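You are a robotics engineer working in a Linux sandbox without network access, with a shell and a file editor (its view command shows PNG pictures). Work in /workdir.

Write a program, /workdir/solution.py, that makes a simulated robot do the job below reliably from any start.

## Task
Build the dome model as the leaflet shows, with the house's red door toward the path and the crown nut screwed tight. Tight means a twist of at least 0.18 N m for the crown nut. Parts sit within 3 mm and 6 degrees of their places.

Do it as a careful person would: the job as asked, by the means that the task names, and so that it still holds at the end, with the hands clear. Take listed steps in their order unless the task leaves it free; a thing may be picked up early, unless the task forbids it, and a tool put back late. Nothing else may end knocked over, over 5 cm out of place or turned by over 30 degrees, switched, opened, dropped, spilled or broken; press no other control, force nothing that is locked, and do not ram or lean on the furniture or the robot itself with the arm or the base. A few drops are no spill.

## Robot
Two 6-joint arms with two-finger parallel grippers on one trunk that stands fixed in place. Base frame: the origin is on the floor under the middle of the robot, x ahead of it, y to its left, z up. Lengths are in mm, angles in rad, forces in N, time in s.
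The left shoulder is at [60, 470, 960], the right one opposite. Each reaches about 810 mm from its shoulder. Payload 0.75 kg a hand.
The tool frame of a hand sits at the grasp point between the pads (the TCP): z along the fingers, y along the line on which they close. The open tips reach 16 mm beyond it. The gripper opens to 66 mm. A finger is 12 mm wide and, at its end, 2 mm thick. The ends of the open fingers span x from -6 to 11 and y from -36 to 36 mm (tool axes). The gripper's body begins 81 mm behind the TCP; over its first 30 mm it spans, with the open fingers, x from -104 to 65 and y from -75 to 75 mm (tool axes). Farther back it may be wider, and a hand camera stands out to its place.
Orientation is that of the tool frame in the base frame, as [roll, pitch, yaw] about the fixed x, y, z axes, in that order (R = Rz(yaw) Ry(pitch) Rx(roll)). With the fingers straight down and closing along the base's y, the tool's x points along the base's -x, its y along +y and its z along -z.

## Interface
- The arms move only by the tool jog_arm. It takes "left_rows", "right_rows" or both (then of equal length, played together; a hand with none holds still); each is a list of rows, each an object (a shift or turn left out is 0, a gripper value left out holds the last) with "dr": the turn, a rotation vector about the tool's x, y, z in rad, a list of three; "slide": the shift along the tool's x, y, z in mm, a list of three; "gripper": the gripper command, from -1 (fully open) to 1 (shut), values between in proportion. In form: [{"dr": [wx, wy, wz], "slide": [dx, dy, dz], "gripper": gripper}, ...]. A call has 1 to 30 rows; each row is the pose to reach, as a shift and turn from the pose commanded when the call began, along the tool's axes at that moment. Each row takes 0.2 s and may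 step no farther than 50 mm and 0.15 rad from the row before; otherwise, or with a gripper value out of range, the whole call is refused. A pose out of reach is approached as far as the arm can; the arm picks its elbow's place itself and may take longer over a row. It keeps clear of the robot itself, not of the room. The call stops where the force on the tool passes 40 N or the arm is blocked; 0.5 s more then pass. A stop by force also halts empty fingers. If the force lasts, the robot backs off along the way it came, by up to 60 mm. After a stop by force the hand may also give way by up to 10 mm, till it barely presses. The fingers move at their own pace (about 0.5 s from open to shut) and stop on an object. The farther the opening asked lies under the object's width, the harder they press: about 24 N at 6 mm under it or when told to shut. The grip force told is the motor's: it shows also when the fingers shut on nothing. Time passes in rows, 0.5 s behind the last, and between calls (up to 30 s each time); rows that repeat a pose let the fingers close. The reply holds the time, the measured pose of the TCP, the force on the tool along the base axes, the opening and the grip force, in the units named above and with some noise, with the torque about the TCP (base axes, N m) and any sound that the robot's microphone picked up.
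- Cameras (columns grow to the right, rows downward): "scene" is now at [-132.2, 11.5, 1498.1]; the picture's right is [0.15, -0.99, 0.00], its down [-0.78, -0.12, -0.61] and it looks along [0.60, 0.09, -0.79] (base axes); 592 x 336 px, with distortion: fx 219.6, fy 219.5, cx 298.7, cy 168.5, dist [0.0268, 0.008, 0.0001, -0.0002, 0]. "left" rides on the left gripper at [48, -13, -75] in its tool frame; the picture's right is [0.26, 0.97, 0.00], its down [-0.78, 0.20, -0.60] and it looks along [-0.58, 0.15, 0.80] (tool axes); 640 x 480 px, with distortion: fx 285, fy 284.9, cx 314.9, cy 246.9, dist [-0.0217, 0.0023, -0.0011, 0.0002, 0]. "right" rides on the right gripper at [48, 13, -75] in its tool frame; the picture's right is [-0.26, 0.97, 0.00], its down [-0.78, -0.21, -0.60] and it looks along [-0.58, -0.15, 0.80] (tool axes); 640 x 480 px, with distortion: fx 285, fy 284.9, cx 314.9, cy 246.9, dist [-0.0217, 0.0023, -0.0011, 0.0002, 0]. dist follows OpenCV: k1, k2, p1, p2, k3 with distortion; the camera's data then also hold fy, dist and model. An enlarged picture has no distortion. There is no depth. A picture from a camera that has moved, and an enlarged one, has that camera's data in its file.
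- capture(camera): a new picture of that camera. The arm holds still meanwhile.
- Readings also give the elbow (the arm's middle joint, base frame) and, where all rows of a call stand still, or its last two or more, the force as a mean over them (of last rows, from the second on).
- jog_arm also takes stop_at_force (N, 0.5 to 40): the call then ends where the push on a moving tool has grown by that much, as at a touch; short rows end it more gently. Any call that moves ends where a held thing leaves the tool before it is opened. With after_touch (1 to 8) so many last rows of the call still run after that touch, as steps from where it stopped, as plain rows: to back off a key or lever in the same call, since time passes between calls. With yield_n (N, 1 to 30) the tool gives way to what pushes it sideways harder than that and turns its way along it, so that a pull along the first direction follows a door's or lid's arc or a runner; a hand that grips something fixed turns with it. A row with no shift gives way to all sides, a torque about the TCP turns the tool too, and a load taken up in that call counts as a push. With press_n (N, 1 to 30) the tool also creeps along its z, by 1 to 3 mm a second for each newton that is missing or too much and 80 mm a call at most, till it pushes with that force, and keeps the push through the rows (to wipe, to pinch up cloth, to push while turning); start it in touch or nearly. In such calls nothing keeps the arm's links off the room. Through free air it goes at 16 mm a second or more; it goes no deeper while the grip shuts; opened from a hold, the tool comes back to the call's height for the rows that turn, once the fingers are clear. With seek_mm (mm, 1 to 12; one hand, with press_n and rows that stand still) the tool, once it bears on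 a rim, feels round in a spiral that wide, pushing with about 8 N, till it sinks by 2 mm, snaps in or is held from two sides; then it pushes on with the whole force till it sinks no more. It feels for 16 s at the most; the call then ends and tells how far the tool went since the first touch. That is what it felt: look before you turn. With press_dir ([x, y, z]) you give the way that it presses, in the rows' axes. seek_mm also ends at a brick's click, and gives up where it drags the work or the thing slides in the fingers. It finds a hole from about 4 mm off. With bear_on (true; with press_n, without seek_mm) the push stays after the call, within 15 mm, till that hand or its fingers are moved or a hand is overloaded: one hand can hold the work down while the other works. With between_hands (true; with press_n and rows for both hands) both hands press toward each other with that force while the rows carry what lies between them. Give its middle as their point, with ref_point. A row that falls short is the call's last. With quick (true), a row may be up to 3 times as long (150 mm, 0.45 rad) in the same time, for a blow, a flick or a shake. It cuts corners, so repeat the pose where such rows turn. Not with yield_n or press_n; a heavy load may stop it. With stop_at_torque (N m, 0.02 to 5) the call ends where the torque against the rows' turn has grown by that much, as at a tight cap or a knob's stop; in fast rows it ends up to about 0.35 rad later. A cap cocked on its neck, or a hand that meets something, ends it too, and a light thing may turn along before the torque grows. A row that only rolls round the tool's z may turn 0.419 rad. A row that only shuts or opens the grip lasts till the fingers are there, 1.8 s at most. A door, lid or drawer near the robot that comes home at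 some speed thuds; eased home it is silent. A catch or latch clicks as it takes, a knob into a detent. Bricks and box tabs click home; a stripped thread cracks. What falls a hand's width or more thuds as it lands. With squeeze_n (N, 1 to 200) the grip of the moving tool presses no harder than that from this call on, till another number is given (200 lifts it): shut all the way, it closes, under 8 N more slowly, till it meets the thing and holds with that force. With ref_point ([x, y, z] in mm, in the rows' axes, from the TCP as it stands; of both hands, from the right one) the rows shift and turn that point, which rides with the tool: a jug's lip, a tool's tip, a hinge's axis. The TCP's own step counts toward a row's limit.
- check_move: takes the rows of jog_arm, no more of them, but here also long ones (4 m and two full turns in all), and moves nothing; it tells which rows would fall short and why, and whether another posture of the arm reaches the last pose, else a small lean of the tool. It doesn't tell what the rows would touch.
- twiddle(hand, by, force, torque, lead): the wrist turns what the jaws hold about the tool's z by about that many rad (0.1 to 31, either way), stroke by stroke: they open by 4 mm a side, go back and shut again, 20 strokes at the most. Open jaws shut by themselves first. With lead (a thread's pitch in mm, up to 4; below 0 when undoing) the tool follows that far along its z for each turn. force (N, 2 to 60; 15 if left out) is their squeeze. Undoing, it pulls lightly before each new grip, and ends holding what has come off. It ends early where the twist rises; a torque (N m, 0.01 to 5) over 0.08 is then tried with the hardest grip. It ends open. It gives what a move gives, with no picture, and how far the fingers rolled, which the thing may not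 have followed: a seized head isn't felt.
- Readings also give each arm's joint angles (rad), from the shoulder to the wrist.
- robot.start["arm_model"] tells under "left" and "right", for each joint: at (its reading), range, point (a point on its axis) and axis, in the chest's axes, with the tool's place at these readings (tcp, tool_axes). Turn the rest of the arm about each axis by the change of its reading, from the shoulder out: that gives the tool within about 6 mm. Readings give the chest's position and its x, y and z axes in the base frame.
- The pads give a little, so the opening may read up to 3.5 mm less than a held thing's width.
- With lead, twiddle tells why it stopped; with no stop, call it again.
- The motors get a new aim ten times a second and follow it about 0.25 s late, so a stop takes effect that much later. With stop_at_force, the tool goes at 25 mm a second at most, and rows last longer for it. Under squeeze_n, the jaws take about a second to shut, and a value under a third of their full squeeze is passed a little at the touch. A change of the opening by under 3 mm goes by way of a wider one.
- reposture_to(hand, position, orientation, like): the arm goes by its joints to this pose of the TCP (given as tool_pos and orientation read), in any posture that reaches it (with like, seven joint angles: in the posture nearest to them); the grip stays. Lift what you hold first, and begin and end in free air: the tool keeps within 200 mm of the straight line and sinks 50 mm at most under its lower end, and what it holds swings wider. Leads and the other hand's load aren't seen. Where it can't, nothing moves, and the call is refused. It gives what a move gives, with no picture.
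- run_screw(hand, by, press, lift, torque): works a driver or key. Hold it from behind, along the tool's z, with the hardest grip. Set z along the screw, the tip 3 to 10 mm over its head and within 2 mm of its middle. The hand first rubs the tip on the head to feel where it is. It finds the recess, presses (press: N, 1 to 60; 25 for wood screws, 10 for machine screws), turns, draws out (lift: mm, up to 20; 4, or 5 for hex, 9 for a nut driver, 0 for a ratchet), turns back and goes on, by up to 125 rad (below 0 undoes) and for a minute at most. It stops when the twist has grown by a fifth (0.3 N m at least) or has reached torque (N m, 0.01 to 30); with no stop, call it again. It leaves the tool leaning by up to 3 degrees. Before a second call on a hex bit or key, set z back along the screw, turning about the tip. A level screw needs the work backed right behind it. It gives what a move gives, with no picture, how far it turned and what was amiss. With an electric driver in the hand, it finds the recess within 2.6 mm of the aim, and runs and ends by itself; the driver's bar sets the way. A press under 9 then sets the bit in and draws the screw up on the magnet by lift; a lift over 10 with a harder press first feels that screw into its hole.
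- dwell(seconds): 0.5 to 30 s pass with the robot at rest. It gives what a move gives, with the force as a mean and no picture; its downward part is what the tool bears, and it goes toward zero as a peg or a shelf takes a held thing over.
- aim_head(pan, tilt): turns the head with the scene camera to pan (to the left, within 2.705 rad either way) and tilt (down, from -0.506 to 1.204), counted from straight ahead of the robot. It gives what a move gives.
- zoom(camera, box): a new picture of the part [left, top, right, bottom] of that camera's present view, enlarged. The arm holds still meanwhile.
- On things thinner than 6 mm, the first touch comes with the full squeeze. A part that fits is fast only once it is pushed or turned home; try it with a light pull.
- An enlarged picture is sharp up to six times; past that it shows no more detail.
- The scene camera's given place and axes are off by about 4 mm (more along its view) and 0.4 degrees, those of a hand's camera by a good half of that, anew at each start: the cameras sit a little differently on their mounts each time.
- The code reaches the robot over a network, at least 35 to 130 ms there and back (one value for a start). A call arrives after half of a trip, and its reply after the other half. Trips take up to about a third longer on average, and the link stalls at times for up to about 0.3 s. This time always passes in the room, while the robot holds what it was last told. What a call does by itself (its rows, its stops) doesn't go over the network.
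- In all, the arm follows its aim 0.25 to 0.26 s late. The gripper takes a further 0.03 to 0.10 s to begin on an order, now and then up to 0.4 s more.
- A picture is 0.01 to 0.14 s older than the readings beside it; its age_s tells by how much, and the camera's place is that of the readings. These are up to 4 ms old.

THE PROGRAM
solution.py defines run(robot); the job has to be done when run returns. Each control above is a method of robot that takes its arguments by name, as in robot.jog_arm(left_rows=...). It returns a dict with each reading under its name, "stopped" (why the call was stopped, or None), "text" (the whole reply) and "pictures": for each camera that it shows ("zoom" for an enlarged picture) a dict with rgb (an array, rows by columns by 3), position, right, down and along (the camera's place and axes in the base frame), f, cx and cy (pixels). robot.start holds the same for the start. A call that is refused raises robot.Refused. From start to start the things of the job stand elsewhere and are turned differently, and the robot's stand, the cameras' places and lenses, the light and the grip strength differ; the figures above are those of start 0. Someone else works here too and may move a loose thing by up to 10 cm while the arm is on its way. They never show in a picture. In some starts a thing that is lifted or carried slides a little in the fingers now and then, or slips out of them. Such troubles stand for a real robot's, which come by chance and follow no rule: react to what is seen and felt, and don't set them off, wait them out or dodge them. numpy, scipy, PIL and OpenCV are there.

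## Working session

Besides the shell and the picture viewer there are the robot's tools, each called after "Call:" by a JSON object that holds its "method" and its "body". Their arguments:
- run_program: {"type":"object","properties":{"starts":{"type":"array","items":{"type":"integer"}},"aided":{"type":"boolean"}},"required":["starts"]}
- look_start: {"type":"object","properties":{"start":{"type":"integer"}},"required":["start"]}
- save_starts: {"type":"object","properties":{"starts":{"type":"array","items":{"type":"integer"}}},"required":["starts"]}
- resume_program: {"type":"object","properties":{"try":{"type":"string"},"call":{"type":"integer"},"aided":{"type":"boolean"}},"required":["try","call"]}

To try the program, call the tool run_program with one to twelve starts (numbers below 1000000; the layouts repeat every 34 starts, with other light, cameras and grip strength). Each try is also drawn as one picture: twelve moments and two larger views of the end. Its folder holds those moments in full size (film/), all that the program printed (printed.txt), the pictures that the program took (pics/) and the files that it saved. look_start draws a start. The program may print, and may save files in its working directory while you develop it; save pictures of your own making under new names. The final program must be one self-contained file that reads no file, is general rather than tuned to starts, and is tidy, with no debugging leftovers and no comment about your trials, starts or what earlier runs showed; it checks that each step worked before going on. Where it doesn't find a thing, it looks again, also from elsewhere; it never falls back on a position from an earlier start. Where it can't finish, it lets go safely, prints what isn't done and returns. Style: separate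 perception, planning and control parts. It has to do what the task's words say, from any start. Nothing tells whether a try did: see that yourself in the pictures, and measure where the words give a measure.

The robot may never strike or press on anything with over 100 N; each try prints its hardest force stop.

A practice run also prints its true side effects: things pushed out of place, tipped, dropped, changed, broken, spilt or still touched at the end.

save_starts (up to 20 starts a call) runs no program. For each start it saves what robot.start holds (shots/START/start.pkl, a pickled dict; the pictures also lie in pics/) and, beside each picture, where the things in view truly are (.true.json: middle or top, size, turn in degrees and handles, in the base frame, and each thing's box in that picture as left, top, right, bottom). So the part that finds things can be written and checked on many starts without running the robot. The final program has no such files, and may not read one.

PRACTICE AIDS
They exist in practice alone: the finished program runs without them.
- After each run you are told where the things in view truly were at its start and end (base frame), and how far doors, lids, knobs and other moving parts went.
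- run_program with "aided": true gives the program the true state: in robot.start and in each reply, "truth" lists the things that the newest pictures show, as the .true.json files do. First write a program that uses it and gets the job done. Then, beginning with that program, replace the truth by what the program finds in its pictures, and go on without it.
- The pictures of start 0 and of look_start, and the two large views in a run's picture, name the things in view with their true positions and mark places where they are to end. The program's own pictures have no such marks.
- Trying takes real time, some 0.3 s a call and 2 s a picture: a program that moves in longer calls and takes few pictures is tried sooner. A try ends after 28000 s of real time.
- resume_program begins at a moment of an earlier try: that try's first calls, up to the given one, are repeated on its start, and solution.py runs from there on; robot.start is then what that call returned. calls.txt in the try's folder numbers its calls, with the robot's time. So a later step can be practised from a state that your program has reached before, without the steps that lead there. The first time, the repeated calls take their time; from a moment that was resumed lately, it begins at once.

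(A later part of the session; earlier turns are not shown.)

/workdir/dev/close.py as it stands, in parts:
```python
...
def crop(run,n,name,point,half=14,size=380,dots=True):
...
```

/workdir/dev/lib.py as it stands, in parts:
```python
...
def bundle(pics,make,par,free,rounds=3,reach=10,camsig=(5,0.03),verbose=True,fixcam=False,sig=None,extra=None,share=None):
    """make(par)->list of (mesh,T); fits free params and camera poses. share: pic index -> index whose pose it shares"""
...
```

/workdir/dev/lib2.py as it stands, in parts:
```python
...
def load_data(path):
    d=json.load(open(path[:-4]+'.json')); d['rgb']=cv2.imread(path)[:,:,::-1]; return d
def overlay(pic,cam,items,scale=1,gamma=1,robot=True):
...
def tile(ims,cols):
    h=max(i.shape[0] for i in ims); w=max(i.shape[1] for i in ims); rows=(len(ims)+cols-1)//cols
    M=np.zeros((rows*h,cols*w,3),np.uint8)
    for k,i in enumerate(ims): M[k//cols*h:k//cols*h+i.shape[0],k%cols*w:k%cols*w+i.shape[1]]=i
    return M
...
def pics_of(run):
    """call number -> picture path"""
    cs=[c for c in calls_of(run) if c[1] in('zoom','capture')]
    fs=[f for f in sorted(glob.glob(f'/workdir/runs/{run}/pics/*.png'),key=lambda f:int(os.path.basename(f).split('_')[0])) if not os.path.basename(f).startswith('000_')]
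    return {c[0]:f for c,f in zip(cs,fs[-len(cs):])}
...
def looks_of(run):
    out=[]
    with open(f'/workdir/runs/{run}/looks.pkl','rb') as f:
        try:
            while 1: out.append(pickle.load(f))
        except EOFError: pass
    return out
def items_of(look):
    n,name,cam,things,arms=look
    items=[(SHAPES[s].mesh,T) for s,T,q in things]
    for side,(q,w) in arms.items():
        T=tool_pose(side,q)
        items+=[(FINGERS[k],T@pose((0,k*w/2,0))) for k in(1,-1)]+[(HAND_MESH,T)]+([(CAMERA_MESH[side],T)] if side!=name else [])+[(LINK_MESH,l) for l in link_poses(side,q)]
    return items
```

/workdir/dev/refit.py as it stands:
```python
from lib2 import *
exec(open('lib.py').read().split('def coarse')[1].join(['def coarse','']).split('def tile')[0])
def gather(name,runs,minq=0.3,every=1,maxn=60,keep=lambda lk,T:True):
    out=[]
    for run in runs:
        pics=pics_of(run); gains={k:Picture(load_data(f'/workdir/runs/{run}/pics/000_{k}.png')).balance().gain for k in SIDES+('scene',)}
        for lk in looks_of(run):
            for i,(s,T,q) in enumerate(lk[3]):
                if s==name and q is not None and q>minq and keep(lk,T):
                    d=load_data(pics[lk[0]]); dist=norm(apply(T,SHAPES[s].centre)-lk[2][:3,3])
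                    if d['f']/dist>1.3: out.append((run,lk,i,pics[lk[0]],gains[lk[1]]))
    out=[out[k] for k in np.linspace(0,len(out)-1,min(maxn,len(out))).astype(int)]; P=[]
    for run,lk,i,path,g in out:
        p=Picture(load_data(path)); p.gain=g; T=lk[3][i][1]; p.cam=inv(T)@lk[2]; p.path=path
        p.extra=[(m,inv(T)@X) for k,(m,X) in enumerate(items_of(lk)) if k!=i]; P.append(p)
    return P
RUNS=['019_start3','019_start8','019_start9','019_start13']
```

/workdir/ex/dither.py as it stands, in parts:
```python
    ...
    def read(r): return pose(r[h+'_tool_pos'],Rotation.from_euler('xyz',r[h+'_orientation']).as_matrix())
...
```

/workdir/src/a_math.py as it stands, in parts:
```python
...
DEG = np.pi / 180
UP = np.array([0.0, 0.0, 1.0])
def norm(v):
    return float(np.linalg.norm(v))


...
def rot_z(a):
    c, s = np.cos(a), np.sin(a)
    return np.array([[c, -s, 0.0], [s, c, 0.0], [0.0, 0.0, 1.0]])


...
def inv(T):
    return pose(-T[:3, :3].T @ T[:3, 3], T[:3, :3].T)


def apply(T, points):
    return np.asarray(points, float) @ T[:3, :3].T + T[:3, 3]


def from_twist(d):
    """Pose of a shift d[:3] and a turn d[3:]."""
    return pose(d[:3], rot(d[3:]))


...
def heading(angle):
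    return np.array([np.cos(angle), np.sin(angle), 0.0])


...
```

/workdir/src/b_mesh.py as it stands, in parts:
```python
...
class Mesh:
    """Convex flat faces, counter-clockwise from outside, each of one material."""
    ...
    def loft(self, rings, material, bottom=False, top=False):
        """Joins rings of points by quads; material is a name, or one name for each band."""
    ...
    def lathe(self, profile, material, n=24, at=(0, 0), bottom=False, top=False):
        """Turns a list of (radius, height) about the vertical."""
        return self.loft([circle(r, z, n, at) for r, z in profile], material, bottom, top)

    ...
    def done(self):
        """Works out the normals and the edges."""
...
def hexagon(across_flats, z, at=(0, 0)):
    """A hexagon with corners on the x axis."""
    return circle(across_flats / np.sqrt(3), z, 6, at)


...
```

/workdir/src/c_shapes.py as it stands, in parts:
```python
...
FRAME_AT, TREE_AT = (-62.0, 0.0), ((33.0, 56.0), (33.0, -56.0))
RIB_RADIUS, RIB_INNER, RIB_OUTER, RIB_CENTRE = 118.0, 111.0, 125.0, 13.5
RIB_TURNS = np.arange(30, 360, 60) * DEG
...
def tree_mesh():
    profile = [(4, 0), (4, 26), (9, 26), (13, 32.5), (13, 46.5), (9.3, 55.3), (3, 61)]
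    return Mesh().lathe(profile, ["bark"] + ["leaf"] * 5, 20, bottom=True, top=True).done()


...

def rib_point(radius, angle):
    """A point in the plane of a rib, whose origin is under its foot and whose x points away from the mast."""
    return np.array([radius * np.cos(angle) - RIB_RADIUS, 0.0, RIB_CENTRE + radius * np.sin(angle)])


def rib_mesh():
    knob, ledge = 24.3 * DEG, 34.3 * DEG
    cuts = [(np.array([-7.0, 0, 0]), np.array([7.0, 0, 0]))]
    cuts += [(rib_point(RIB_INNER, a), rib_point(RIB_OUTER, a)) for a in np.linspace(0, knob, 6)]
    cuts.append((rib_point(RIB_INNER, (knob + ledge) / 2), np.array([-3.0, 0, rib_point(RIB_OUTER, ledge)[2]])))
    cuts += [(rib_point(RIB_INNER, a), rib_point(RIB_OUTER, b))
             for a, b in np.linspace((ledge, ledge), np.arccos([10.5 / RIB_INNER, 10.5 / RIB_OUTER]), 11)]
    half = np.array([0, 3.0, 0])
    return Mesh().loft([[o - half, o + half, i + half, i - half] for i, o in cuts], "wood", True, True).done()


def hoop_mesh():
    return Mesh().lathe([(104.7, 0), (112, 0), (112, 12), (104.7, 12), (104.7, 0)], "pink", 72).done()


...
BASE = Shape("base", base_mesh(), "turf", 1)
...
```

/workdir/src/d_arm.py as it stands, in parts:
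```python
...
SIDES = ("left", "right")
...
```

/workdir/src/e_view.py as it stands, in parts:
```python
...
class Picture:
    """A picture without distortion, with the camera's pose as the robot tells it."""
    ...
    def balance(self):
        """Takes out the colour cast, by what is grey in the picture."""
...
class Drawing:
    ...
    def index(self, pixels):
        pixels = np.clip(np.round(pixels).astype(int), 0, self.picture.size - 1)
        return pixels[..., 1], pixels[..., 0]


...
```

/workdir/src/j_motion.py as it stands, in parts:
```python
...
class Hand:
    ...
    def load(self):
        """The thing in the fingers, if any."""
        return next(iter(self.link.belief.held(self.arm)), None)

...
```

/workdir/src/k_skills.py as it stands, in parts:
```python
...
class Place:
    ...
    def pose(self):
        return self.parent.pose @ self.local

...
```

View /tmp/m.png

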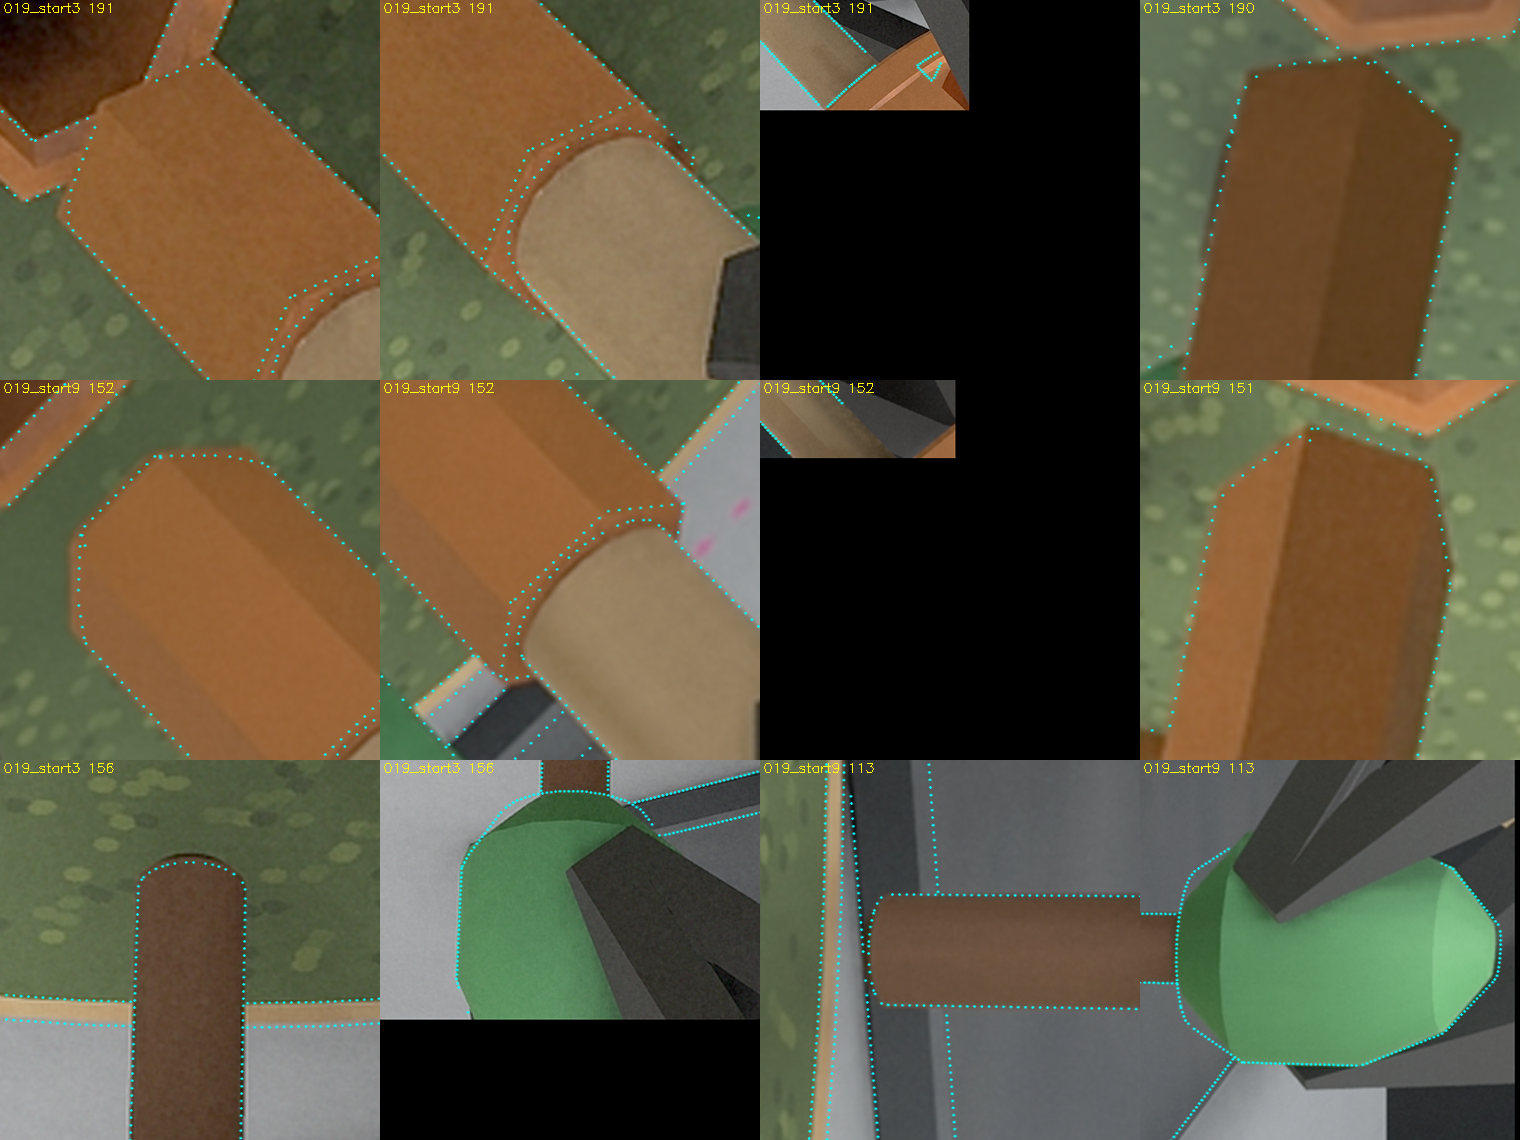

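```bash
cd /workdir/dev; cat > refit_all.py <<'E'
from refit import *
def ribm(p):
    def pt(r,a): return np.array([r*np.cos(a)-118+p['cx'],0,p['cz']+r*np.sin(a)])
    knob,ledge=p['knob']*DEG,p['ledge']*DEG; ri,ro=p['ro']-p['w'],p['ro']; xi,xo=ri-118+p['cx'],ro-118+p['cx']
    cuts=[(np.array([xi+1.5,0,0]),np.array([xo-1.5,0,0])),(np.array([xi,0,1.5]),np.array([xo,0,1.5]))]
    cuts+=[(pt(ri,a),pt(ro,a)) for a in np.linspace(0,knob,6)]
    cuts.append((pt(ri,(knob+ledge)/2),np.array([p['lx'],0,p['lz']])))
    cuts+=[(pt(ri,a),pt(ro,b)) for a,b in np.linspace((ledge,ledge),np.arccos([p['ei']/ri,p['eo']/ro]),11)]
    h=np.array([0,3,0])
    return Mesh().loft([[o-h,o+h,i+h,i-h] for (i,o) in cuts],'wood',True,True).done()
def mastm(p):
    def wedge(gap, z):
        half = 30 * DEG - np.arcsin(gap / p['wr'])
        return np.array([[2 * gap, 0, z]] + [p['wr'] * heading(a) + z * UP for a in np.linspace(-half, half, 4)])
    mesh = Mesh().loft([hexagon(16, 0), hexagon(16, p['hx'])], "orange", True, True)
    mesh.lathe([(p['sr'], p['hx']), (p['sr'], p['d0'])], "wood", 20)
    mesh.lathe([(p['dr'], p['d0']), (p['dr'], p['d1'])], "orange", 36, bottom=True, top=True)
    mesh.lathe([(9.5, p['d1']), (9.5, p['bz'])], "orange", 20, top=True)
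    mesh.lathe([(3, p['bz']), (3, p['top']-1.5), (2, p['top'])], "steel", 12, top=True)
    for k in range(6):
        T = pose(R=rot_z(k * 60 * DEG))
        mesh.loft([apply(T, wedge(*at)) for at in ((p['g0'], p['d1']), (p['g0'], p['w0']), (p['g1'], p['w1']))], "orange", top=True)
    return mesh.done()
def treem(p):
    profile = [(4, 0), (4, p['t0']), (p['r0'], p['t0']), (p['r1'], p['t1']), (p['r1'], p['t2']), (p['r3'], p['t3']), (p['r4'], p['t4'])]
    return Mesh().lathe(profile, ["bark"] + ["leaf"] * 5, 20, bottom=True, top=True).done()
par0=dict(cx=0,cz=15.5,knob=24.3,ledge=34.2,ro=125,w=14,lx=-3,lz=85.9,ei=10.3,eo=11,wr=26.7,hx=28,sr=6.9,d0=118.5,dr=27,d1=122.5,bz=135.5,top=151.5,g0=3.3,g1=5.1,w0=131.5,w1=136,t0=26.3,r0=6,r1=13,t1=33,t2=47,r3=9.3,t3=56,r4=3,t4=61.5)
pp=dict(rx=0,ry=0,ra=0,rb=0,rc=0,ma=0,mb=0,mc=0,ax=0,ay=0,bx=0,by=0)
for run,first in(('019_start9',262),('019_start3',323),('019_start13',190)):
    L=[l for l in looks_of(run)]; pics=pics_of(run); gains={k:Picture(load_data(f'/workdir/runs/{run}/pics/000_{k}.png')).balance().gain for k in SIDES+('scene',)}
    P=[]; seen=[]
    for lk in L:
        B=lk[3][0][1]; rel=[(s,inv(B)@T) for s,T,q in lk[3]]
        ri=[i for i,(s,T) in enumerate(rel) if s=='rib' and norm(T[:3,3]-(102.2,-59,19))<3]
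        if not ri or lk[0]<first or lk[3][0][2] is None or lk[1]=='scene': continue
        cam=inv(B)@lk[2]
        if sum(norm(c[:3,3]-cam[:3,3])<15 for c in seen)>=2: continue
        seen.append(cam); p=Picture(load_data(pics[lk[0]])); p.gain=gains[lk[1]]; p.cam=cam
        skip=[0]+ri+[i for i,(s,T) in enumerate(rel) if s in('mast','tree')]
        p.extra=[(m,inv(B)@X) for k,(m,X) in enumerate(items_of(lk)) if k not in skip]; P.append(p)
    def make(p):
        t=treem(p)
        return [(BASE.mesh,np.eye(4)),(ribm(p),pose(118*heading(330*DEG)+18*UP,rot_z(330*DEG))@from_twist(np.array([p['rx'],p['ry'],0,p['ra']*DEG,p['rb']*DEG,p['rc']*DEG]))),
          (mastm(p),from_twist(np.array([0,0,18,p['ma']*DEG,p['mb']*DEG,p['mc']*DEG]))),(t,pose((33+p['ax'],56+p['ay'],18))),(t,pose((33+p['bx'],-56+p['by'],18)))]
    par=dict(par0,**pp); print(run,len(P))
    par=bundle(P,make,par,list(par),rounds=3,reach=8,camsig=(3,0.02),extra=lambda p:p.extra,sig=dict({k:1.0 for k in par0},rx=.2,ry=.2,cx=.05,ra=1,rb=.7,rc=1.5,ma=.7,mb=.7,mc=1.5,r0=3))
    if run=='019_start9': cv2.imwrite('/tmp/m.png',cv2.resize(tile([overlay(p,p.cam,make(par)+p.extra,robot=False) for p in P[:12]],4),None,fx=.75,fy=.75,interpolation=cv2.INTER_AREA))
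E
time python3 refit_all.py; python3 - <<'E'
import json
tr=json.load(open('/workdir/shots/8/pics/000_scene.true.json'))
for t in (tr if isinstance(tr,list) else tr['things']): print(t)
E
```

```text
019_start9 20
round 0 n 12408 w 0.609 rms 0.499
round 1 n 12281 w 0.613 rms 0.496
round 2 n 12302 w 0.61 rms 0.497
cx=-0.00(0.05), cz=15.22(0.57), knob=24.37(0.30), ledge=34.15(0.29), ro=125.46(0.21), w=13.92(0.04), lx=-2.33(0.43), lz=85.64(0.10), ei=10.24(0.93), eo=11.30(0.92), wr=26.97(0.09), hx=28.52(0.07), sr=7.04(0.01), d0=118.07(0.08), dr=26.75(0.10), d1=122.76(0.15), bz=136.54(0.29), top=151.20(0.52), g0=3.70(0.09), g1=4.83(0.14), w0=132.08(0.70), w1=136.66(0.11), t0=25.61(0.35), r0=5.90(0.44), r1=13.17(0.03), t1=32.66(0.06), t2=46.69(0.15), r3=9.16(0.10), t3=55.60(0.14), r4=4.02(0.17), t4=60.11(0.15), rx=-0.02(0.16), ry=0.28(0.10), ra=-0.15(0.10), rb=0.21(0.28), rc=0.45(0.14), ma=0.06(0.05), mb=-0.08(0.03), mc=-0.09(0.20), ax=0.11(0.05), ay=0.14(0.07), bx=0.24(0.03), by=0.15(0.07)
019_start3 3
round 0 n 2057 w 0.648 rms 0.384
round 1 n 2060 w 0.648 rms 0.37
round 2 n 2068 w 0.651 rms 0.379
cx=-0.00(0.05), cz=15.43(0.54), knob=24.60(0.48), ledge=34.39(0.36), ro=124.68(0.28), w=14.13(0.08), lx=-3.49(0.52), lz=86.13(0.33), ei=10.79(0.93), eo=11.73(0.88), wr=27.07(0.12), hx=28.93(0.27), sr=7.09(0.04), d0=117.95(0.14), dr=26.97(0.12), d1=122.27(0.22), bz=136.43(0.21), top=151.30(0.28), g0=3.30(0.13), g1=5.03(0.17), w0=131.41(0.87), w1=136.45(0.16), t0=26.46(0.92), r0=5.19(1.31), r1=13.12(0.10), t1=32.45(0.19), t2=46.91(0.49), r3=9.15(0.37), t3=55.88(0.50), r4=3.47(0.60), t4=61.15(0.53), rx=-0.05(0.18), ry=0.02(0.18), ra=1.25(0.22), rb=0.44(0.26), rc=-1.25(0.39), ma=0.09(0.07), mb=-0.03(0.05), mc=0.10(0.26), ax=0.08(0.11), ay=-0.11(0.15), bx=0.27(0.14), by=-0.24(0.20)
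019_start13 9
round 0 n 4799 w 0.657 rms 0.502
round 1 n 4812 w 0.661 rms 0.495
round 2 n 4809 w 0.662 rms 0.496
cx=0.01(0.05), cz=15.59(0.51), knob=24.31(0.26), ledge=34.21(0.26), ro=124.70(0.22), w=14.08(0.03), lx=-2.96(0.39), lz=85.75(0.12), ei=10.44(0.94), eo=10.41(0.62), wr=27.23(0.11), hx=28.39(0.10), sr=7.01(0.06), d0=118.60(0.33), dr=27.18(0.19), d1=122.63(0.41), bz=136.55(0.49), top=151.90(0.64), g0=3.43(0.09), g1=5.17(0.06), w0=132.79(0.51), w1=136.31(0.22), t0=25.49(0.12), r0=5.58(0.22), r1=13.20(0.03), t1=32.77(0.08), t2=47.08(0.23), r3=9.27(0.11), t3=55.81(0.16), r4=3.02(0.19), t4=60.99(0.15), rx=0.18(0.18), ry=0.26(0.15), ra=-0.75(0.13), rb=0.18(0.25), rc=-0.05(0.13), ma=-0.86(0.09), mb=0.05(0.06), mc=-0.28(0.19), ax=0.08(0.11), ay=0.75(0.19), bx=0.05(0.07), by=-0.24(0.10)
{'name': 'plywood rib', 'centre': [495.0, 500.0, 818.0], 'size': [114.0, 6.0, 138.0], 'yaw': 180.0, 'tilt': 0, 'foot_top_z': [749.0, 887.0], 'box': [239, 124, 248, 157]}
{'name': 'plywood rib', 'centre': [495.0, 463.0, 818.0], 'size': [114.0, 6.0, 138.0], 'yaw': 180.0, 'tilt': 0, 'foot_top_z': [749.0, 887.0], 'box': [247, 124, 256, 159]}
{'name': 'plywood rib', 'centre': [495.0, 426.0, 818.0], 'size': [114.0, 6.0, 138.0], 'yaw': 180.0, 'tilt': 0, 'foot_top_z': [749.0, 887.0], 'box': [254, 125, 263, 161]}
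{'name': 'plywood rib', 'centre': [495.0, 389.0, 818.0], 'size': [114.0, 6.0, 138.0], 'yaw': 180.0, 'tilt': 0, 'foot_top_z': [749.0, 887.0], 'box': [261, 128, 270, 162]}
{'name': 'plywood rib', 'centre': [495.0, 352.0, 818.0], 'size': [114.0, 6.0, 138.0], 'yaw': 180.0, 'tilt': 0, 'foot_top_z': [749.0, 887.0], 'box': [268, 129, 277, 164]}
{'name': 'plywood rib', 'centre': [495.0, 315.0, 818.0], 'size': [114.0, 6.0, 138.0], 'yaw': 180.0, 'tilt': 0, 'foot_top_z': [749.0, 887.0], 'box': [276, 130, 284, 165]}
{'name': 'model tree', 'centre': [403.0, 308.0, 770.0], 'size': [26.0, 26.0, 61.0], 'yaw': -65.0, 'tilt': 0, 'foot_top_z': [740.0, 801.0], 'box': [272, 165, 278, 174]}
{'name': 'model tree', 'centre': [311.0, 322.0, 779.0], 'size': [26.0, 26.0, 61.0], 'yaw': -115.0, 'tilt': 0, 'foot_top_z': [749.0, 810.0], 'box': [261, 177, 268, 188]}
{'name': 'dome mast', 'centre': [353.0, 566.0, 816.0], 'size': [54.0, 54.0, 151.0], 'yaw': 150.0, 'tilt': 0, 'foot_top_z': [740.0, 891.0], 'box': [207, 144, 225, 170]}
{'name': 'model house', 'centre': [359.0, -291.0, 756.0], 'size': [46.0, 34.0, 32.0], 'yaw': 33.0, 'tilt': 0, 'foot_top_z': [740.0, 772.0], 'box': [402, 206, 419, 222]}
{'name': 'house roof', 'centre': [333.0, -127.0, 753.0], 'size': [50.0, 40.0, 26.0], 'yaw': 17.0, 'tilt': 0, 'foot_top_z': [740.0, 766.0], 'box': [361, 202, 373, 215]}
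{'name': 'pink hoop', 'centre': [555.0, -284.0, 746.0], 'size': [224.0, 224.0, 12.0], 'yaw': 77.0, 'tilt': 0, 'foot_top_z': [740.0, 752.0], 'box': [380, 160, 433, 200]}
{'name': 'crown nut', 'centre': [525.0, -104.0, 748.0], 'size': [38.0, 38.0, 16.0], 'yaw': 13.0, 'tilt': 0, 'foot_top_z': [740.0, 756.0], 'box': [361, 172, 369, 178]}
{'name': 'round turf base', 'centre': [420.0, 100.0, 761.0], 'size': [290.0, 290.0, 42.0], 'yaw': -90.0, 'tilt': 0, 'foot_top_z': [740.0, 782.0], 'box': [288, 157, 351, 208]}
{'name': 'leaflet', 'centre': [744.0, 128.0, 873.0], 'size': [420.0, 193.0, 265.0], 'yaw': -83.0, 'tilt': 0, 'foot_top_z': [740.0, 1005.0], 'box': [287, 82, 380, 151]}
real	0m10.319s
user	0m11.509s
sys	0m0.124s
```

```bash
cd /workdir; python3 - <<'E'
p='src/c_shapes.py'; s=open(p).read()
s=s.replace("111.0, 125.0, 13.5","111.0, 125.0, 15.4")
s=s.replace("profile = [(4, 0), (4, 26), (9, 26), (13, 32.5), (13, 46.5), (9.3, 55.3), (3, 61)]","profile = [(4, 0), (4, 25.6), (5.6, 25.6), (13.1, 32.6), (13.1, 46.8), (9.2, 55.7), (3.3, 61)]")
a=s.index('    def wedge(gap, z):'); b=s.index('def rib_point(')
s=s[:a]+'''    def wedge(gap, z):
        half = 30 * DEG - np.arcsin(gap / 27)
        return np.array([[2 * gap, 0, z]] + [27 * heading(a) + z * UP for a in np.linspace(-half, half, 4)])
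    mesh = Mesh().loft([hexagon(16, 0), hexagon(16, 28.5)], "orange", True, True)
    mesh.lathe([(7, 28.5), (7, 118)], "wood", 20)
    mesh.lathe([(27, 118), (27, 122.5)], "orange", 36, bottom=True, top=True)
    mesh.lathe([(9.5, 122.5), (9.5, 136.4)], "orange", 20, top=True)
    mesh.lathe([(3, 136.4), (3, 149.5), (2, 151)], "steel", 12, top=True)
    for k in range(6):
        T = pose(R=rot_z(k * 60 * DEG))
        mesh.loft([apply(T, wedge(*at)) for at in ((3.4, 122.5), (3.4, 132.3), (5.05, 136.4))], "orange", top=True)
    return mesh.done()


'''+s[b:]
a=s.index('def rib_mesh():'); b=s.index('def hoop_mesh(')
s=s[:a]+'''def rib_mesh():
    knob, ledge = 24.3 * DEG, 34.2 * DEG
    cuts = [(np.array([-x, 0, z]), np.array([x, 0, z])) for x, z in ((5.5, 0), (7, 1.5))]
    cuts += [(rib_point(RIB_INNER, a), rib_point(RIB_OUTER, a)) for a in np.linspace(0, knob, 6)]
    cuts.append((rib_point(RIB_INNER, (knob + ledge) / 2), np.array([-3.0, 0, rib_point(RIB_OUTER, ledge)[2]])))
    cuts += [(rib_point(RIB_INNER, a), np.minimum(rib_point(RIB_OUTER, b), 138))
             for a, b in np.linspace((ledge, ledge), np.arccos([10.8 / RIB_INNER, 10.8 / RIB_OUTER]), 11)]
    half = np.array([0, 3.0, 0])
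    return Mesh().loft([[o - half, o + half, i + half, i - half] for i, o in cuts], "wood", True, True).done()


'''+s[b:]
open(p,'w').write(s)
E
cd dev; cat > c2.py <<'E'
from close import *
ims=[]
for run in ['019_start3','019_start9','019_start13']:
    pics=pics_of(run); c=[]
    for lk in looks_of(run):
        for s,T,q in lk[3]:
            if s=='rib' and q and q>.4:
                d=json.load(open(pics[lk[0]][:-4]+'.json')); p=apply(inv(lk[2])@T,(-100,0,133)); u=d['f']*p[:2]/p[2]+(d['cx'],d['cy'])
                side=abs((inv(T)@lk[2])[1,3])/norm(p)
                if 40<u[0]<600 and 40<u[1]<440 and p[2]>0 and sum(x[0]=='rib' and x[2] is not None for x in lk[3])==1: c.append((-side*d['f']/p[2],lk[0]))
    c.sort(); print(c[:8])
    ims+=[crop(run,n,'rib',(-100,0,133),18) for _,n in c[:8:2]]
cv2.imwrite('/tmp/m.png',tile(ims,4))
E
python3 c2.py
```

```text
[(np.float64(-2.030302693988587), 324), (np.float64(-1.2452428962531301), 232), (np.float64(-0.632145980621438), 144), (np.float64(-0.0804119587075994), 209), (np.float64(-0.07307091656275025), 213)]
[(np.float64(-2.060415808876597), 283), (np.float64(-1.2621942910645676), 191), (np.float64(-0.2567835010026976), 413), (np.float64(-0.09907997737880915), 289), (np.float64(-0.09039523030035765), 293), (np.float64(-0.08483151869514335), 296)]
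[(np.float64(-2.3057973163869545), 203), (np.float64(-1.4880799617775755), 173), (np.float64(-1.2301962980158399), 229), (np.float64(-1.2221998230347468), 232), (np.float64(-1.2205048079593876), 184), (np.float64(-1.2194631951942974), 188), (np.float64(-1.215305816320943), 178), (np.float64(-1.2065780110831), 194)]
```

View /tmp/m.png

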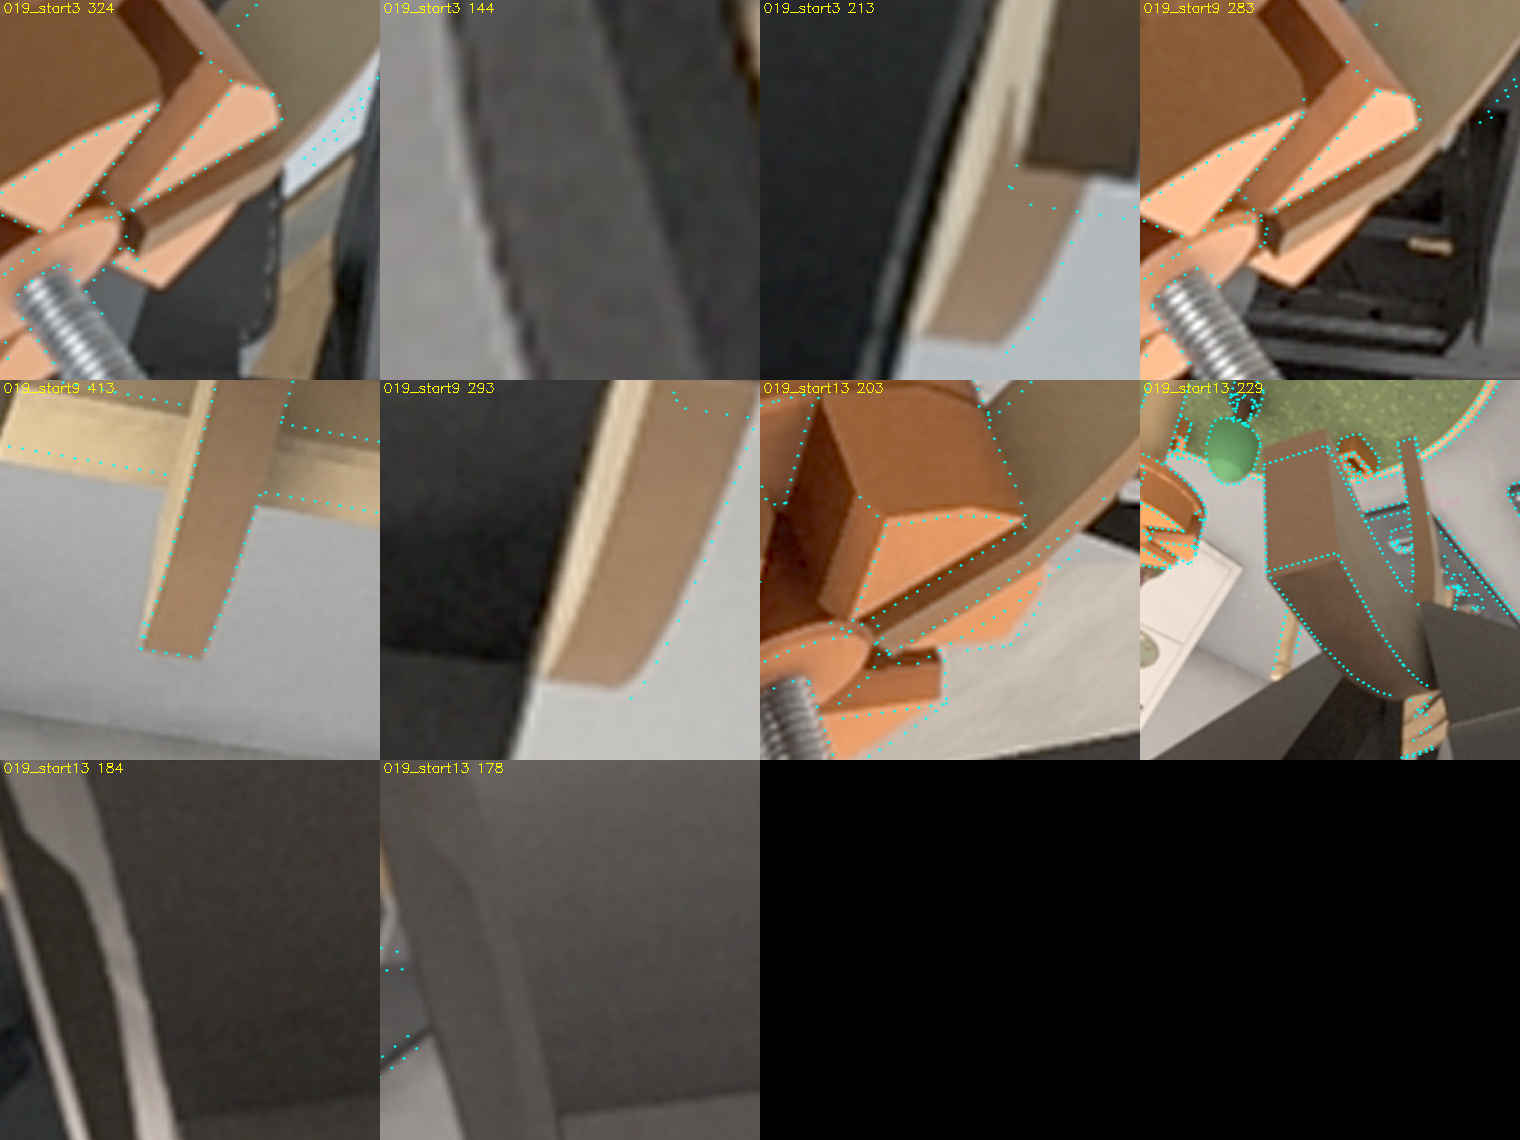

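```bash
cd /workdir; sed -n '/===== rib330/,$p' runs/019_start9/printed.txt | grep -v "look\|home_in" | cut -c1-120 | head -150
```

```text
===== rib330
step pick 3.31 left [-2.58  0.   38.03] 6.0 1.1s
   grip 5.3 6.0 32.6
   in hand [-1.14 -0.8  -0.02 -0.56  0.87 -0.24]
step hand over 3.18 right [-33.12   0.    95.47] 14.0 0.2s
   grip 13.2 14.0 32.8
   in hand [ 2.03  0.14  0.71 -0.11 -0.55 -0.1 ]
step set in 1.53 0.2s
   hover [ 0.14  0.15 18.18  0.19 -0.01 -0.05] stray 0.2 [-5.9, -3.2, 3.5]
   entered [-0.62 -0.02  8.05 -0.09  0.12 -0.07] stray 0.6 [-4.5, -4.0, 2.9]
   lowered [-0.69  1.65  1.28  0.35 -0.14  0.11] stray 1.8 [-7.0, -3.3, 6.5]
   rocked [-1.55  2.81  1.01 -0.09 -0.    0.16] stray 3.2 [-0.6, 0.3, 5.3]
   seen [ 0.47  0.28  1.99 -1.59 -0.97  0.23] stray 2.6 [-0.6, 0.3, 5.3]
   lowered [-0.1   1.08  2.09  0.4  -0.39  0.06] stray 1.1 [1.1, -0.5, 4.9]
   rocked [-1.1   0.48  1.37 -0.35 -0.31  0.  ] stray 1.2 [0.7, 0.3, 7.2]
   seen [ 0.54  0.19  1.87 -0.46 -1.01  0.18] stray 0.7 [0.7, 0.3, 7.2]
   lowered [ 0.35  1.    1.61  0.42 -0.59 -0.05] stray 1.1 [-5.5, -3.0, 6.3]
   rocked [ 0.21  2.47  1.49 -0.18 -0.54  0.13] stray 2.5 [0.2, 0.6, 5.7]
   seen [ 0.45  0.11  2.02 -1.62 -0.58  0.08] stray 2.7 [0.2, 0.6, 5.7]
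   lowered [ 0.51  0.89  2.04  0.42 -0.26  0.05] stray 1.0 [-6.8, -3.4, 6.1]
   rocked [ 0.28  2.19  1.61 -0.23 -0.63 -0.04] stray 2.2 [0.0, -0.3, 4.3]
   seen [ 0.43  0.13  2.06 -1.47 -0.63  0.08] stray 2.5 [0.0, -0.3, 4.3]
   hover [-1.13  0.54 17.71 -0.14 -0.14  0.2 ] stray 1.2 [-6.2, -3.2, 4.0]
   hover [-1.32  0.6  18.71  0.03  0.29 -0.05] stray 1.5 [-4.6, -2.2, 4.4]
   hover [-0.35 -0.29 17.57  0.02  0.23 -0.17] stray 0.5 [-5.7, -3.0, 3.8]
   entered [ 0.06  0.09  8.44  0.16  0.19 -0.13] stray 0.1 [-3.8, -3.1, 2.9]
   lowered [ 0.47  0.66  1.86  0.48 -0.06 -0.  ] stray 0.8 [-7.4, -3.2, 6.8]
   rocked [-0.15  2.54  1.32 -0.15 -0.56  0.2 ] stray 2.5 [-0.9, -0.1, 4.8]
   seen [ 0.39  0.18  2.01 -1.29 -0.7   0.04] stray 2.3 [-0.9, -0.1, 4.8]
   lowered [ 0.57  1.89  2.12  0.41 -0.52 -0.04] stray 2.0 [-5.9, -2.8, 5.8]
   rocked [-0.43  0.53  1.28 -0.23 -0.7   0.02] stray 0.8 [3.2, 3.1, 5.8]
   seen [ 0.38  0.17  2.   -0.44 -0.97 -0.5 ] stray 1.6 [3.2, 3.1, 5.8]
   lowered [ 0.57  1.6   2.25  0.44 -0.79  0.27] stray 1.7 [-6.4, -3.1, 7.2]
   rocked [ 0.78 -2.08  3.37 -0.44  0.01 -0.16] stray 2.2 [2.4, 1.3, -0.6]
   seen [-0.09  0.39  3.31  0.76  0.74 -0.39] stray 0.5 [2.4, 1.3, -0.6]
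   lowered [-0.    0.8   1.86  0.55  0.09  0.14] stray 0.8 [-6.0, -3.3, 6.6]
   rocked [-0.35  2.87  1.43 -0.04 -0.66 -0.03] stray 2.9 [-1.7, -1.1, 5.5]
   seen [ 0.41  0.24  2.08 -1.47 -0.8  -0.07] stray 2.8 [-1.7, -1.1, 5.5]
   hover [-0.16 -1.49 16.96 -0.16 -0.21  0.12] stray 1.5 [-5.0, -2.6, 3.2]
   hover [ 0.6   0.4  18.58  0.31  0.12 -0.35] stray 0.7 [-4.3, -2.2, 4.8]
   entered [-0.82  0.12  7.99 -0.1   0.12  0.17] stray 0.8 [-5.0, -3.3, 3.8]
   lowered [ 0.26  1.5   2.08  0.36 -0.2   0.3 ] stray 1.5 [-7.3, -4.1, 6.3]
   rocked [-0.64  1.48  1.49 -0.21 -0.5  -0.07] stray 1.6 [2.3, 2.6, 5.7]
   seen [ 0.42  0.29  2.01 -0.82 -0.92 -0.09] stray 1.7 [2.3, 2.6, 5.7]
   lowered [ 0.21  1.81  1.87  0.4  -0.32  0.16] stray 1.8 [-6.4, -3.5, 5.9]
   rocked [-0.58  1.71  1.41 -0.17 -0.63  0.08] stray 1.8 [3.0, 2.9, 5.7]
   seen [ 0.4   0.24  1.97 -0.91 -0.93 -0.21] stray 2.0 [3.0, 2.9, 5.7]
   lowered [ 0.4   0.79  2.3   0.2  -0.4  -0.06] stray 0.9 [-6.6, -2.9, 4.7]
   rocked [ 0.13  1.9   2.21  0.08 -0.45  0.42] stray 1.9 [-2.2, 0.0, 4.1]
   seen [ 0.23  0.23  2.16 -0.9  -0.26 -0.05] stray 1.8 [-2.2, 0.0, 4.1]
   lowered [ 0.41  1.57  2.17  0.27 -0.23  0.26] stray 1.6 [-7.2, -3.3, 6.1]
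   rocked [-0.13  1.26  1.59 -0.25 -0.68 -0.09] stray 1.6 [3.0, 2.2, 6.7]
   seen [ 0.42  0.19  2.05 -0.85 -0.95 -0.37] stray 2.1 [3.0, 2.2, 6.7]
   hover [-1.25  0.63 19.    0.14 -0.05  0.29] stray 1.4 [-4.3, -1.9, 2.6]
   hover [ 0.46 -0.32 18.39 -0.18 -0.07 -0.24] stray 0.6 [-5.0, -2.5, 4.0]
   entered [-0.08 -0.12  6.85  0.01  0.06  0.05] stray 0.2 [-6.4, -2.0, 4.1]
   lowered [ 0.56  1.79  1.87  0.65 -0.12  0.06] stray 1.9 [-6.8, -3.7, 6.5]
   rocked [ 0.29 -1.49  2.11 -0.67  0.14 -0.16] stray 1.5 [3.8, 2.4, -2.5]
   seen [0.03 0.31 2.63 0.22 0.32 0.  ] stray 0.3 [3.8, 2.4, -2.5]
   lowered [-0.07  1.64  2.09  0.52  0.11  0.01] stray 1.6 [-7.1, -3.5, 7.1]
   rocked [-1.03  0.87  1.69 -0.27 -0.59  0.13] stray 1.3 [-1.7, -0.1, 8.0]
   seen [ 0.54  0.01  1.83 -0.57 -1.03  0.12] stray 0.8 [-1.7, -0.1, 8.0]
   lowered [ 0.19  1.19  1.73  0.26 -0.55  0.01] stray 1.2 [-6.4, -3.2, 6.4]
   rocked [ 0.17  2.28  1.16 -0.22 -0.54  0.17] stray 2.3 [-2.9, -1.0, 5.5]
   seen [ 0.34  0.24  1.96 -1.27 -0.52 -0.14] stray 2.6 [-2.9, -1.0, 5.5]
   lowered [ 0.55  1.62  2.33  0.41 -0.52  0.19] stray 1.7 [-6.3, -3.3, 6.4]
   rocked [ 0.14 -1.75  2.27 -0.59  0.37 -0.32] stray 1.8 [2.9, 1.0, -2.1]
   seen [-0.42  0.29  2.45  0.37  0.83 -0.09] stray 0.5 [2.9, 1.0, -2.1]
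   placed [-0.65  0.43  2.    0.41  0.36  0.29] (2.35130607328803, 0.6251839723546915)
== checkpoint 283 rib330
===== rib30
step pick 4.76 left [-2.58  0.   38.03] 6.0 0.9s
   grip 5.0 6.0 33.0
   in hand [-0.26  0.18  0.82  0.32 -0.27  0.  ]
step hand over 4.55 right [-33.12   0.    95.47] 14.0 0.3s
   grip 13.0 14.0 33.3
   in hand [ 1.15 -0.08 -0.48 -0.73 -0.1   0.82]
step hand over 3.15 left [-3.51  0.   42.05] 14.0 0.2s
   grip 13.4 14.0 33.4
   in hand [ 0.51  0.93  0.62 -0.31  0.17  0.3 ]
step set in 1.44 0.3s
   hover [-0.18  0.57 18.92 -0.2   0.02  0.01] stray 0.8 [1.5, -0.6, 1.4]
   entered [ 0.56 -2.45 14.87 -0.53 -0.03 -0.1 ] stray 2.5 [-8.5, 4.0, 5.4]
   rocked [ 0.12  2.89 10.82  0.55  0.29 -0.1 ] stray 2.9 [2.6, -2.3, -3.2]
   hover [-0.3   0.55 16.34  0.04 -0.16 -0.06] stray 0.6 [1.2, -0.9, 2.7]
   entered [ 0.02 -2.39 13.67 -0.33  0.02 -0.05] stray 2.4 [-10.1, 7.6, 7.2]
   rocked [ 0.14  2.61 10.37  0.54  0.09 -0.16] stray 2.6 [6.1, -4.3, -4.1]
   lowered [ 1.62 -0.53  2.44 -0.44  0.03 -0.16] stray 1.7 [-10.4, 7.6, 5.6]
   rocked [ 1.17 -1.11  2.08  0.05 -0.09 -0.11] stray 1.6 [-5.9, 5.1, 6.4]
   seen [-0.11 -0.28  2.46  2.66  0.23  0.55] stray 5.5 [-5.9, 5.1, 6.4]
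   lowered [ 1.23 -1.29  1.92 -0.11 -0.37 -0.39] stray 1.8 [-0.7, 2.5, 7.6]
   rocked [-0.35  0.74  2.76  0.05  0.36 -0.27] stray 0.9 [2.3, -0.8, -1.6]
   seen [-0.65 -0.25  3.35  0.56 -0.3  -0.13] stray 1.0 [2.3, -0.8, -1.6]
   lowered [ 1.5  -1.2   2.26 -0.22 -0.09 -0.25] stray 1.9 [-10.9, 7.0, 6.4]
   rocked [-0.06  0.7   3.    0.04 -0.03 -0.41] stray 1.0 [5.5, -3.7, -4.5]
   seen [-0.83 -0.84  3.71 -0.23  0.09 -0.14] stray 1.2 [5.5, -3.7, -4.5]
   lowered [ 0.6  -1.25  2.5  -0.26  0.03 -0.06] stray 1.4 [-12.4, 8.6, 8.1]
   rocked [ 0.08 -0.95  2.29 -0.13  0.06 -0.31] stray 1.0 [1.7, 0.1, 5.2]
   seen [-0.58 -1.2   2.74  1.26 -0.3   0.19] stray 3.4 [1.7, 0.1, 5.2]
   hover [ 1.34 -0.54 20.   -0.2   0.21  0.08] stray 1.4 [-7.8, 4.5, 3.1]
   hover [-0.85 -0.68 18.42  0.1   0.05 -0.16] stray 1.1 [-7.8, 3.8, 2.7]
   hover [-0.7  -0.21 18.34 -0.03  0.02 -0.01] stray 0.7 [-7.7, 3.7, 3.1]
   entered [ 0.24 -1.75 14.25 -0.42  0.1   0.09] stray 1.8 [-8.7, 5.3, 7.3]
   rocked [0.39 3.25 9.41 0.47 0.02 0.04] stray 3.3 [4.4, -3.3, -4.0]
   lowered [ 2.03 -0.8   1.77 -0.58 -0.05  0.07] stray 2.2 [-11.7, 7.2, 8.6]
   rocked [ 1.18 -0.89  1.65 -0.07 -0.26 -0.47] stray 1.5 [-5.8, 4.8, 6.8]
   seen [ 0.12 -0.37  1.87  2.32 -0.1   0.42] stray 4.8 [-5.8, 4.8, 6.8]
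   lowered [ 1.26 -0.18  1.94 -0.05 -0.23  0.08] stray 1.3 [5.8, -2.3, -4.7]
   rocked [ 0.96  0.31  1.64 -0.13  0.01  0.15] stray 1.0 [-1.6, 0.7, 6.7]
   seen [ 0.2  -0.28  2.01  1.07 -0.33  0.56] stray 2.8 [-1.6, 0.7, 6.7]
   lowered [ 1.12 -0.32  1.91 -0.13 -0.1   0.33] stray 1.2 [-7.5, 4.4, 6.6]
   rocked [ 1.03 -0.93  1.92 -0.13 -0.07 -0.3 ] stray 1.4 [-6.0, 3.6, 5.8]
   seen [ 0.17 -0.83  2.26  1.29  0.24  0.21] stray 3.2 [-6.0, 3.6, 5.8]
   lowered [ 1.06 -0.98  1.9  -0.51 -0.01 -0.01] stray 1.4 [-4.5, 3.7, 5.0]
   rocked [ 1.25 -1.83  1.71 -0.44 -0.38 -0.12] stray 2.2 [-0.9, 0.5, 4.4]
   seen [ 0.39 -0.42  1.84  1.9  -0.23 -0.06] stray 3.5 [-0.9, 0.5, 4.4]
   hover [-1.16  0.37 18.22 -0.06  0.03 -0.2 ] stray 1.2 [-6.7, 3.6, 4.7]
   hover [-1.12 -1.11 17.82 -0.01  0.01 -0.05] stray 1.6 [-5.8, 4.3, 5.1]
   hover [ 0.47  0.07 19.45 -0.14 -0.25  0.33] stray 0.5 [-3.6, 1.7, 4.1]
   entered [ 0.35 -1.74 14.27 -0.4   0.14 -0.12] stray 1.8 [-6.2, 5.6, 8.3]
   rocked [-0.25  3.03 10.4   0.58  0.54  0.49] stray 3.0 [1.1, -2.2, -3.1]
   lowered [ 2.21 -1.61  7.07 -0.94  0.67  0.48] stray 2.7 [-9.9, 8.7, 11.6]
   rocked [0.6  2.2  7.1  0.22 0.98 0.83] stray 2.3 [0.1, -1.1, -0.9]
   seen [-0.7   0.69  7.07  0.96  2.91  0.3 ] stray 1.5 [0.1, -1.1, -0.9]
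   lowered [ 1.77 -2.16  7.12 -0.98  1.21  0.62] stray 2.8 [-8.1, 8.8, 11.0]
   rocked [0.77 1.56 7.62 0.   1.23 0.83] stray 1.7 [1.6, -0.5, -0.3]
   seen [-0.64  0.54  7.84 -0.46  2.57  1.71] stray 1.0 [1.6, -0.5, -0.3]
   lowered [ 1.47 -2.56  8.45 -0.98  1.41  0.67] stray 3.0 [-9.0, 8.4, 11.9]
   rocked [-0.06  1.76  8.99  0.08  1.18  0.86] stray 1.8 [0.8, -1.1, -0.8]
   seen [-0.72  0.86  9.05  0.55  1.9   0.53] stray 1.1 [0.8, -1.1, -0.8]
   lowered [ 1.74 -2.69  8.48 -0.99  1.08  0.79] stray 3.2 [-10.0, 9.3, 11.7]
   rocked [ 0.68  0.96 10.32 -0.23  1.24  0.97] stray 1.2 [3.9, -2.3, -2.8]
   seen [ 0.29 -0.31 10.29  0.55  1.17  0.22] stray 1.5 [3.9, -2.3, -2.8]
   placed [ 0.56 -0.31 10.25  0.56  2.68 -0.03] (13.149663799259265, 2.7485821630038942)
== checkpoint 407 rib30
===== rib270
step pick 1.87 left [-45.35   0.   106.49] 6.0 1.0s
   grip 5.0 6.0 33.5
   in hand [ 0.03  0.57  0.88  0.01 -0.28 -0.21]
step hand over 1.67 right [-2.58  0.   38.03] 6.0 0.6s
Traceback (most recent call last):
  File "solution.py", line 2268, in run
    do_part(S,place,done); checkpoint(robot,(S,done),place.name)
    ~~~~~~~^^^^^^^^^^^^^^
  File "solution.py", line 2247, in do_part
    elif step.kind=='hand over': S.hand_over(S.hands[hold.side],step.hold,step.at)
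```

```bash
cd /workdir/dev; cat jlog.py; python3 jlog.py 019_start9 326 341
```

```text
from lib2 import *
def joint_log(run,first=None):
    """per jog call: side, list of commanded joints per row, measured joints"""
    aim={} if first is None else dict(first); out=[]
    for n,name,a,r,dt in calls_of(run):
        if name=='reposture_to':
            aim[a['hand']]=pose(a['position'],Rotation.from_euler('xyz',a['orientation']).as_matrix())
            s=a['hand']; out.append((n,s,solve_joints(s,aim[s])[None],solve_joints(s,read_pose(r,s)),r,a))
        if name=='jog_arm':
            for s in SIDES:
                if s+'_rows' in a and s in aim:
                    Ts=np.array([aim[s]@from_twist(np.r_[w.get('slide',[0,0,0]),w.get('dr',[0,0,0])]) for w in a[s+'_rows']])
                    aim[s]=Ts[-1]; out.append((n,s,solve_joints(s,Ts),solve_joints(s,read_pose(r,s)),r,a))
                    if r['stopped']: del aim[s]
    return out
if __name__=='__main__':
    np.set_printoptions(precision=1,suppress=True,linewidth=200,formatter={'float':lambda x:f'{x:6.1f}'})
    last={}
    for n,s,qc,qm,r,a in joint_log(sys.argv[1]):
        if s in last and int(sys.argv[2])<=n<=int(sys.argv[3]):
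            print(n,s[0],f'{len(qc):2d}','dcmd',1e3*(qc[-1]-last[s][0]),'dmeas',1e3*(qm-last[s][1]),'m-c',1e3*(qm-qc[-1]),r.get('sound',''))
        last[s]=qc[-1],qm
326 r  5 dcmd [ -54.0  176.6 -102.6   -2.9   38.9  194.9] dmeas [ -52.4  174.9 -102.5   -3.7   37.2  196.9] m-c [   1.9   11.1    8.8   -7.0   -0.5    1.2] 
328 l  3 dcmd [  -0.7   19.7   24.5  -47.5  -24.1   44.1] dmeas [  -2.6   16.7   18.6  -33.7  -34.3   34.2] m-c [  -0.9   11.0   -2.0   24.9    1.3  -23.6] 
331 l  3 dcmd [   5.4   30.1   -3.4  -40.1  -21.2   42.1] dmeas [   3.2   26.1    3.0  -61.0  -21.5   61.6] m-c [  -3.1    6.9    4.5    4.0    1.0   -4.0] 
332 l  4 dcmd [  -0.7   21.8  -23.7  -14.3  -10.9   16.1] dmeas [  -0.1   19.4  -21.4  -10.9   -1.9   10.9] m-c [  -2.5    4.6    6.7    7.4   10.0   -9.3] 
333 l 19 dcmd [   0.0  -40.3   19.4   18.3    9.8  -16.7] dmeas [   2.3   -6.6   16.6   12.9    9.1  -10.1] m-c [  -0.2   38.2    4.0    2.1    9.3   -2.7] 
334 l  4 dcmd [  -4.6  -40.7  -15.4   45.2   34.6  -48.7] dmeas [  -2.8  -34.8   -3.4   50.2   22.6  -52.6] m-c [   1.6   44.1   15.9    7.1   -2.7   -6.6] 
337 l  3 dcmd [  -4.4   59.7    7.8   39.5  -11.9  -38.1] dmeas [  -5.1   25.4   -3.2   32.6  -10.8  -30.2] m-c [   0.9    9.9    4.9    0.2   -1.5    1.3] 
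338 l  3 dcmd [   0.0   18.3  -20.7  -24.0  -11.9   21.5] dmeas [  -0.1   16.1  -19.9   -9.6   -0.1    4.9] m-c [   0.8    7.6    5.8   14.5   10.2  -15.3] 
339 l 19 dcmd [   0.0  -37.9   18.8    7.3    8.6   -7.5] dmeas [   2.7   -7.8   19.1    3.2    4.2    3.4] m-c [   3.5   37.7    6.1   10.4    5.8   -4.3] 
340 l  4 dcmd [   0.0   57.5  -22.8  -26.3  -22.2   28.0] dmeas [   1.5   23.2   -8.8  -49.4  -25.5   47.5] m-c [   5.1    3.4   20.1  -12.6    2.5   15.3] 
341 l 19 dcmd [   0.0   -1.4    3.5   12.1    7.5  -10.2] dmeas [  -2.9    5.7  -15.0   36.8   12.0  -35.4] m-c [   2.1   10.5    1.6   12.0    7.0  -10.0] 
```

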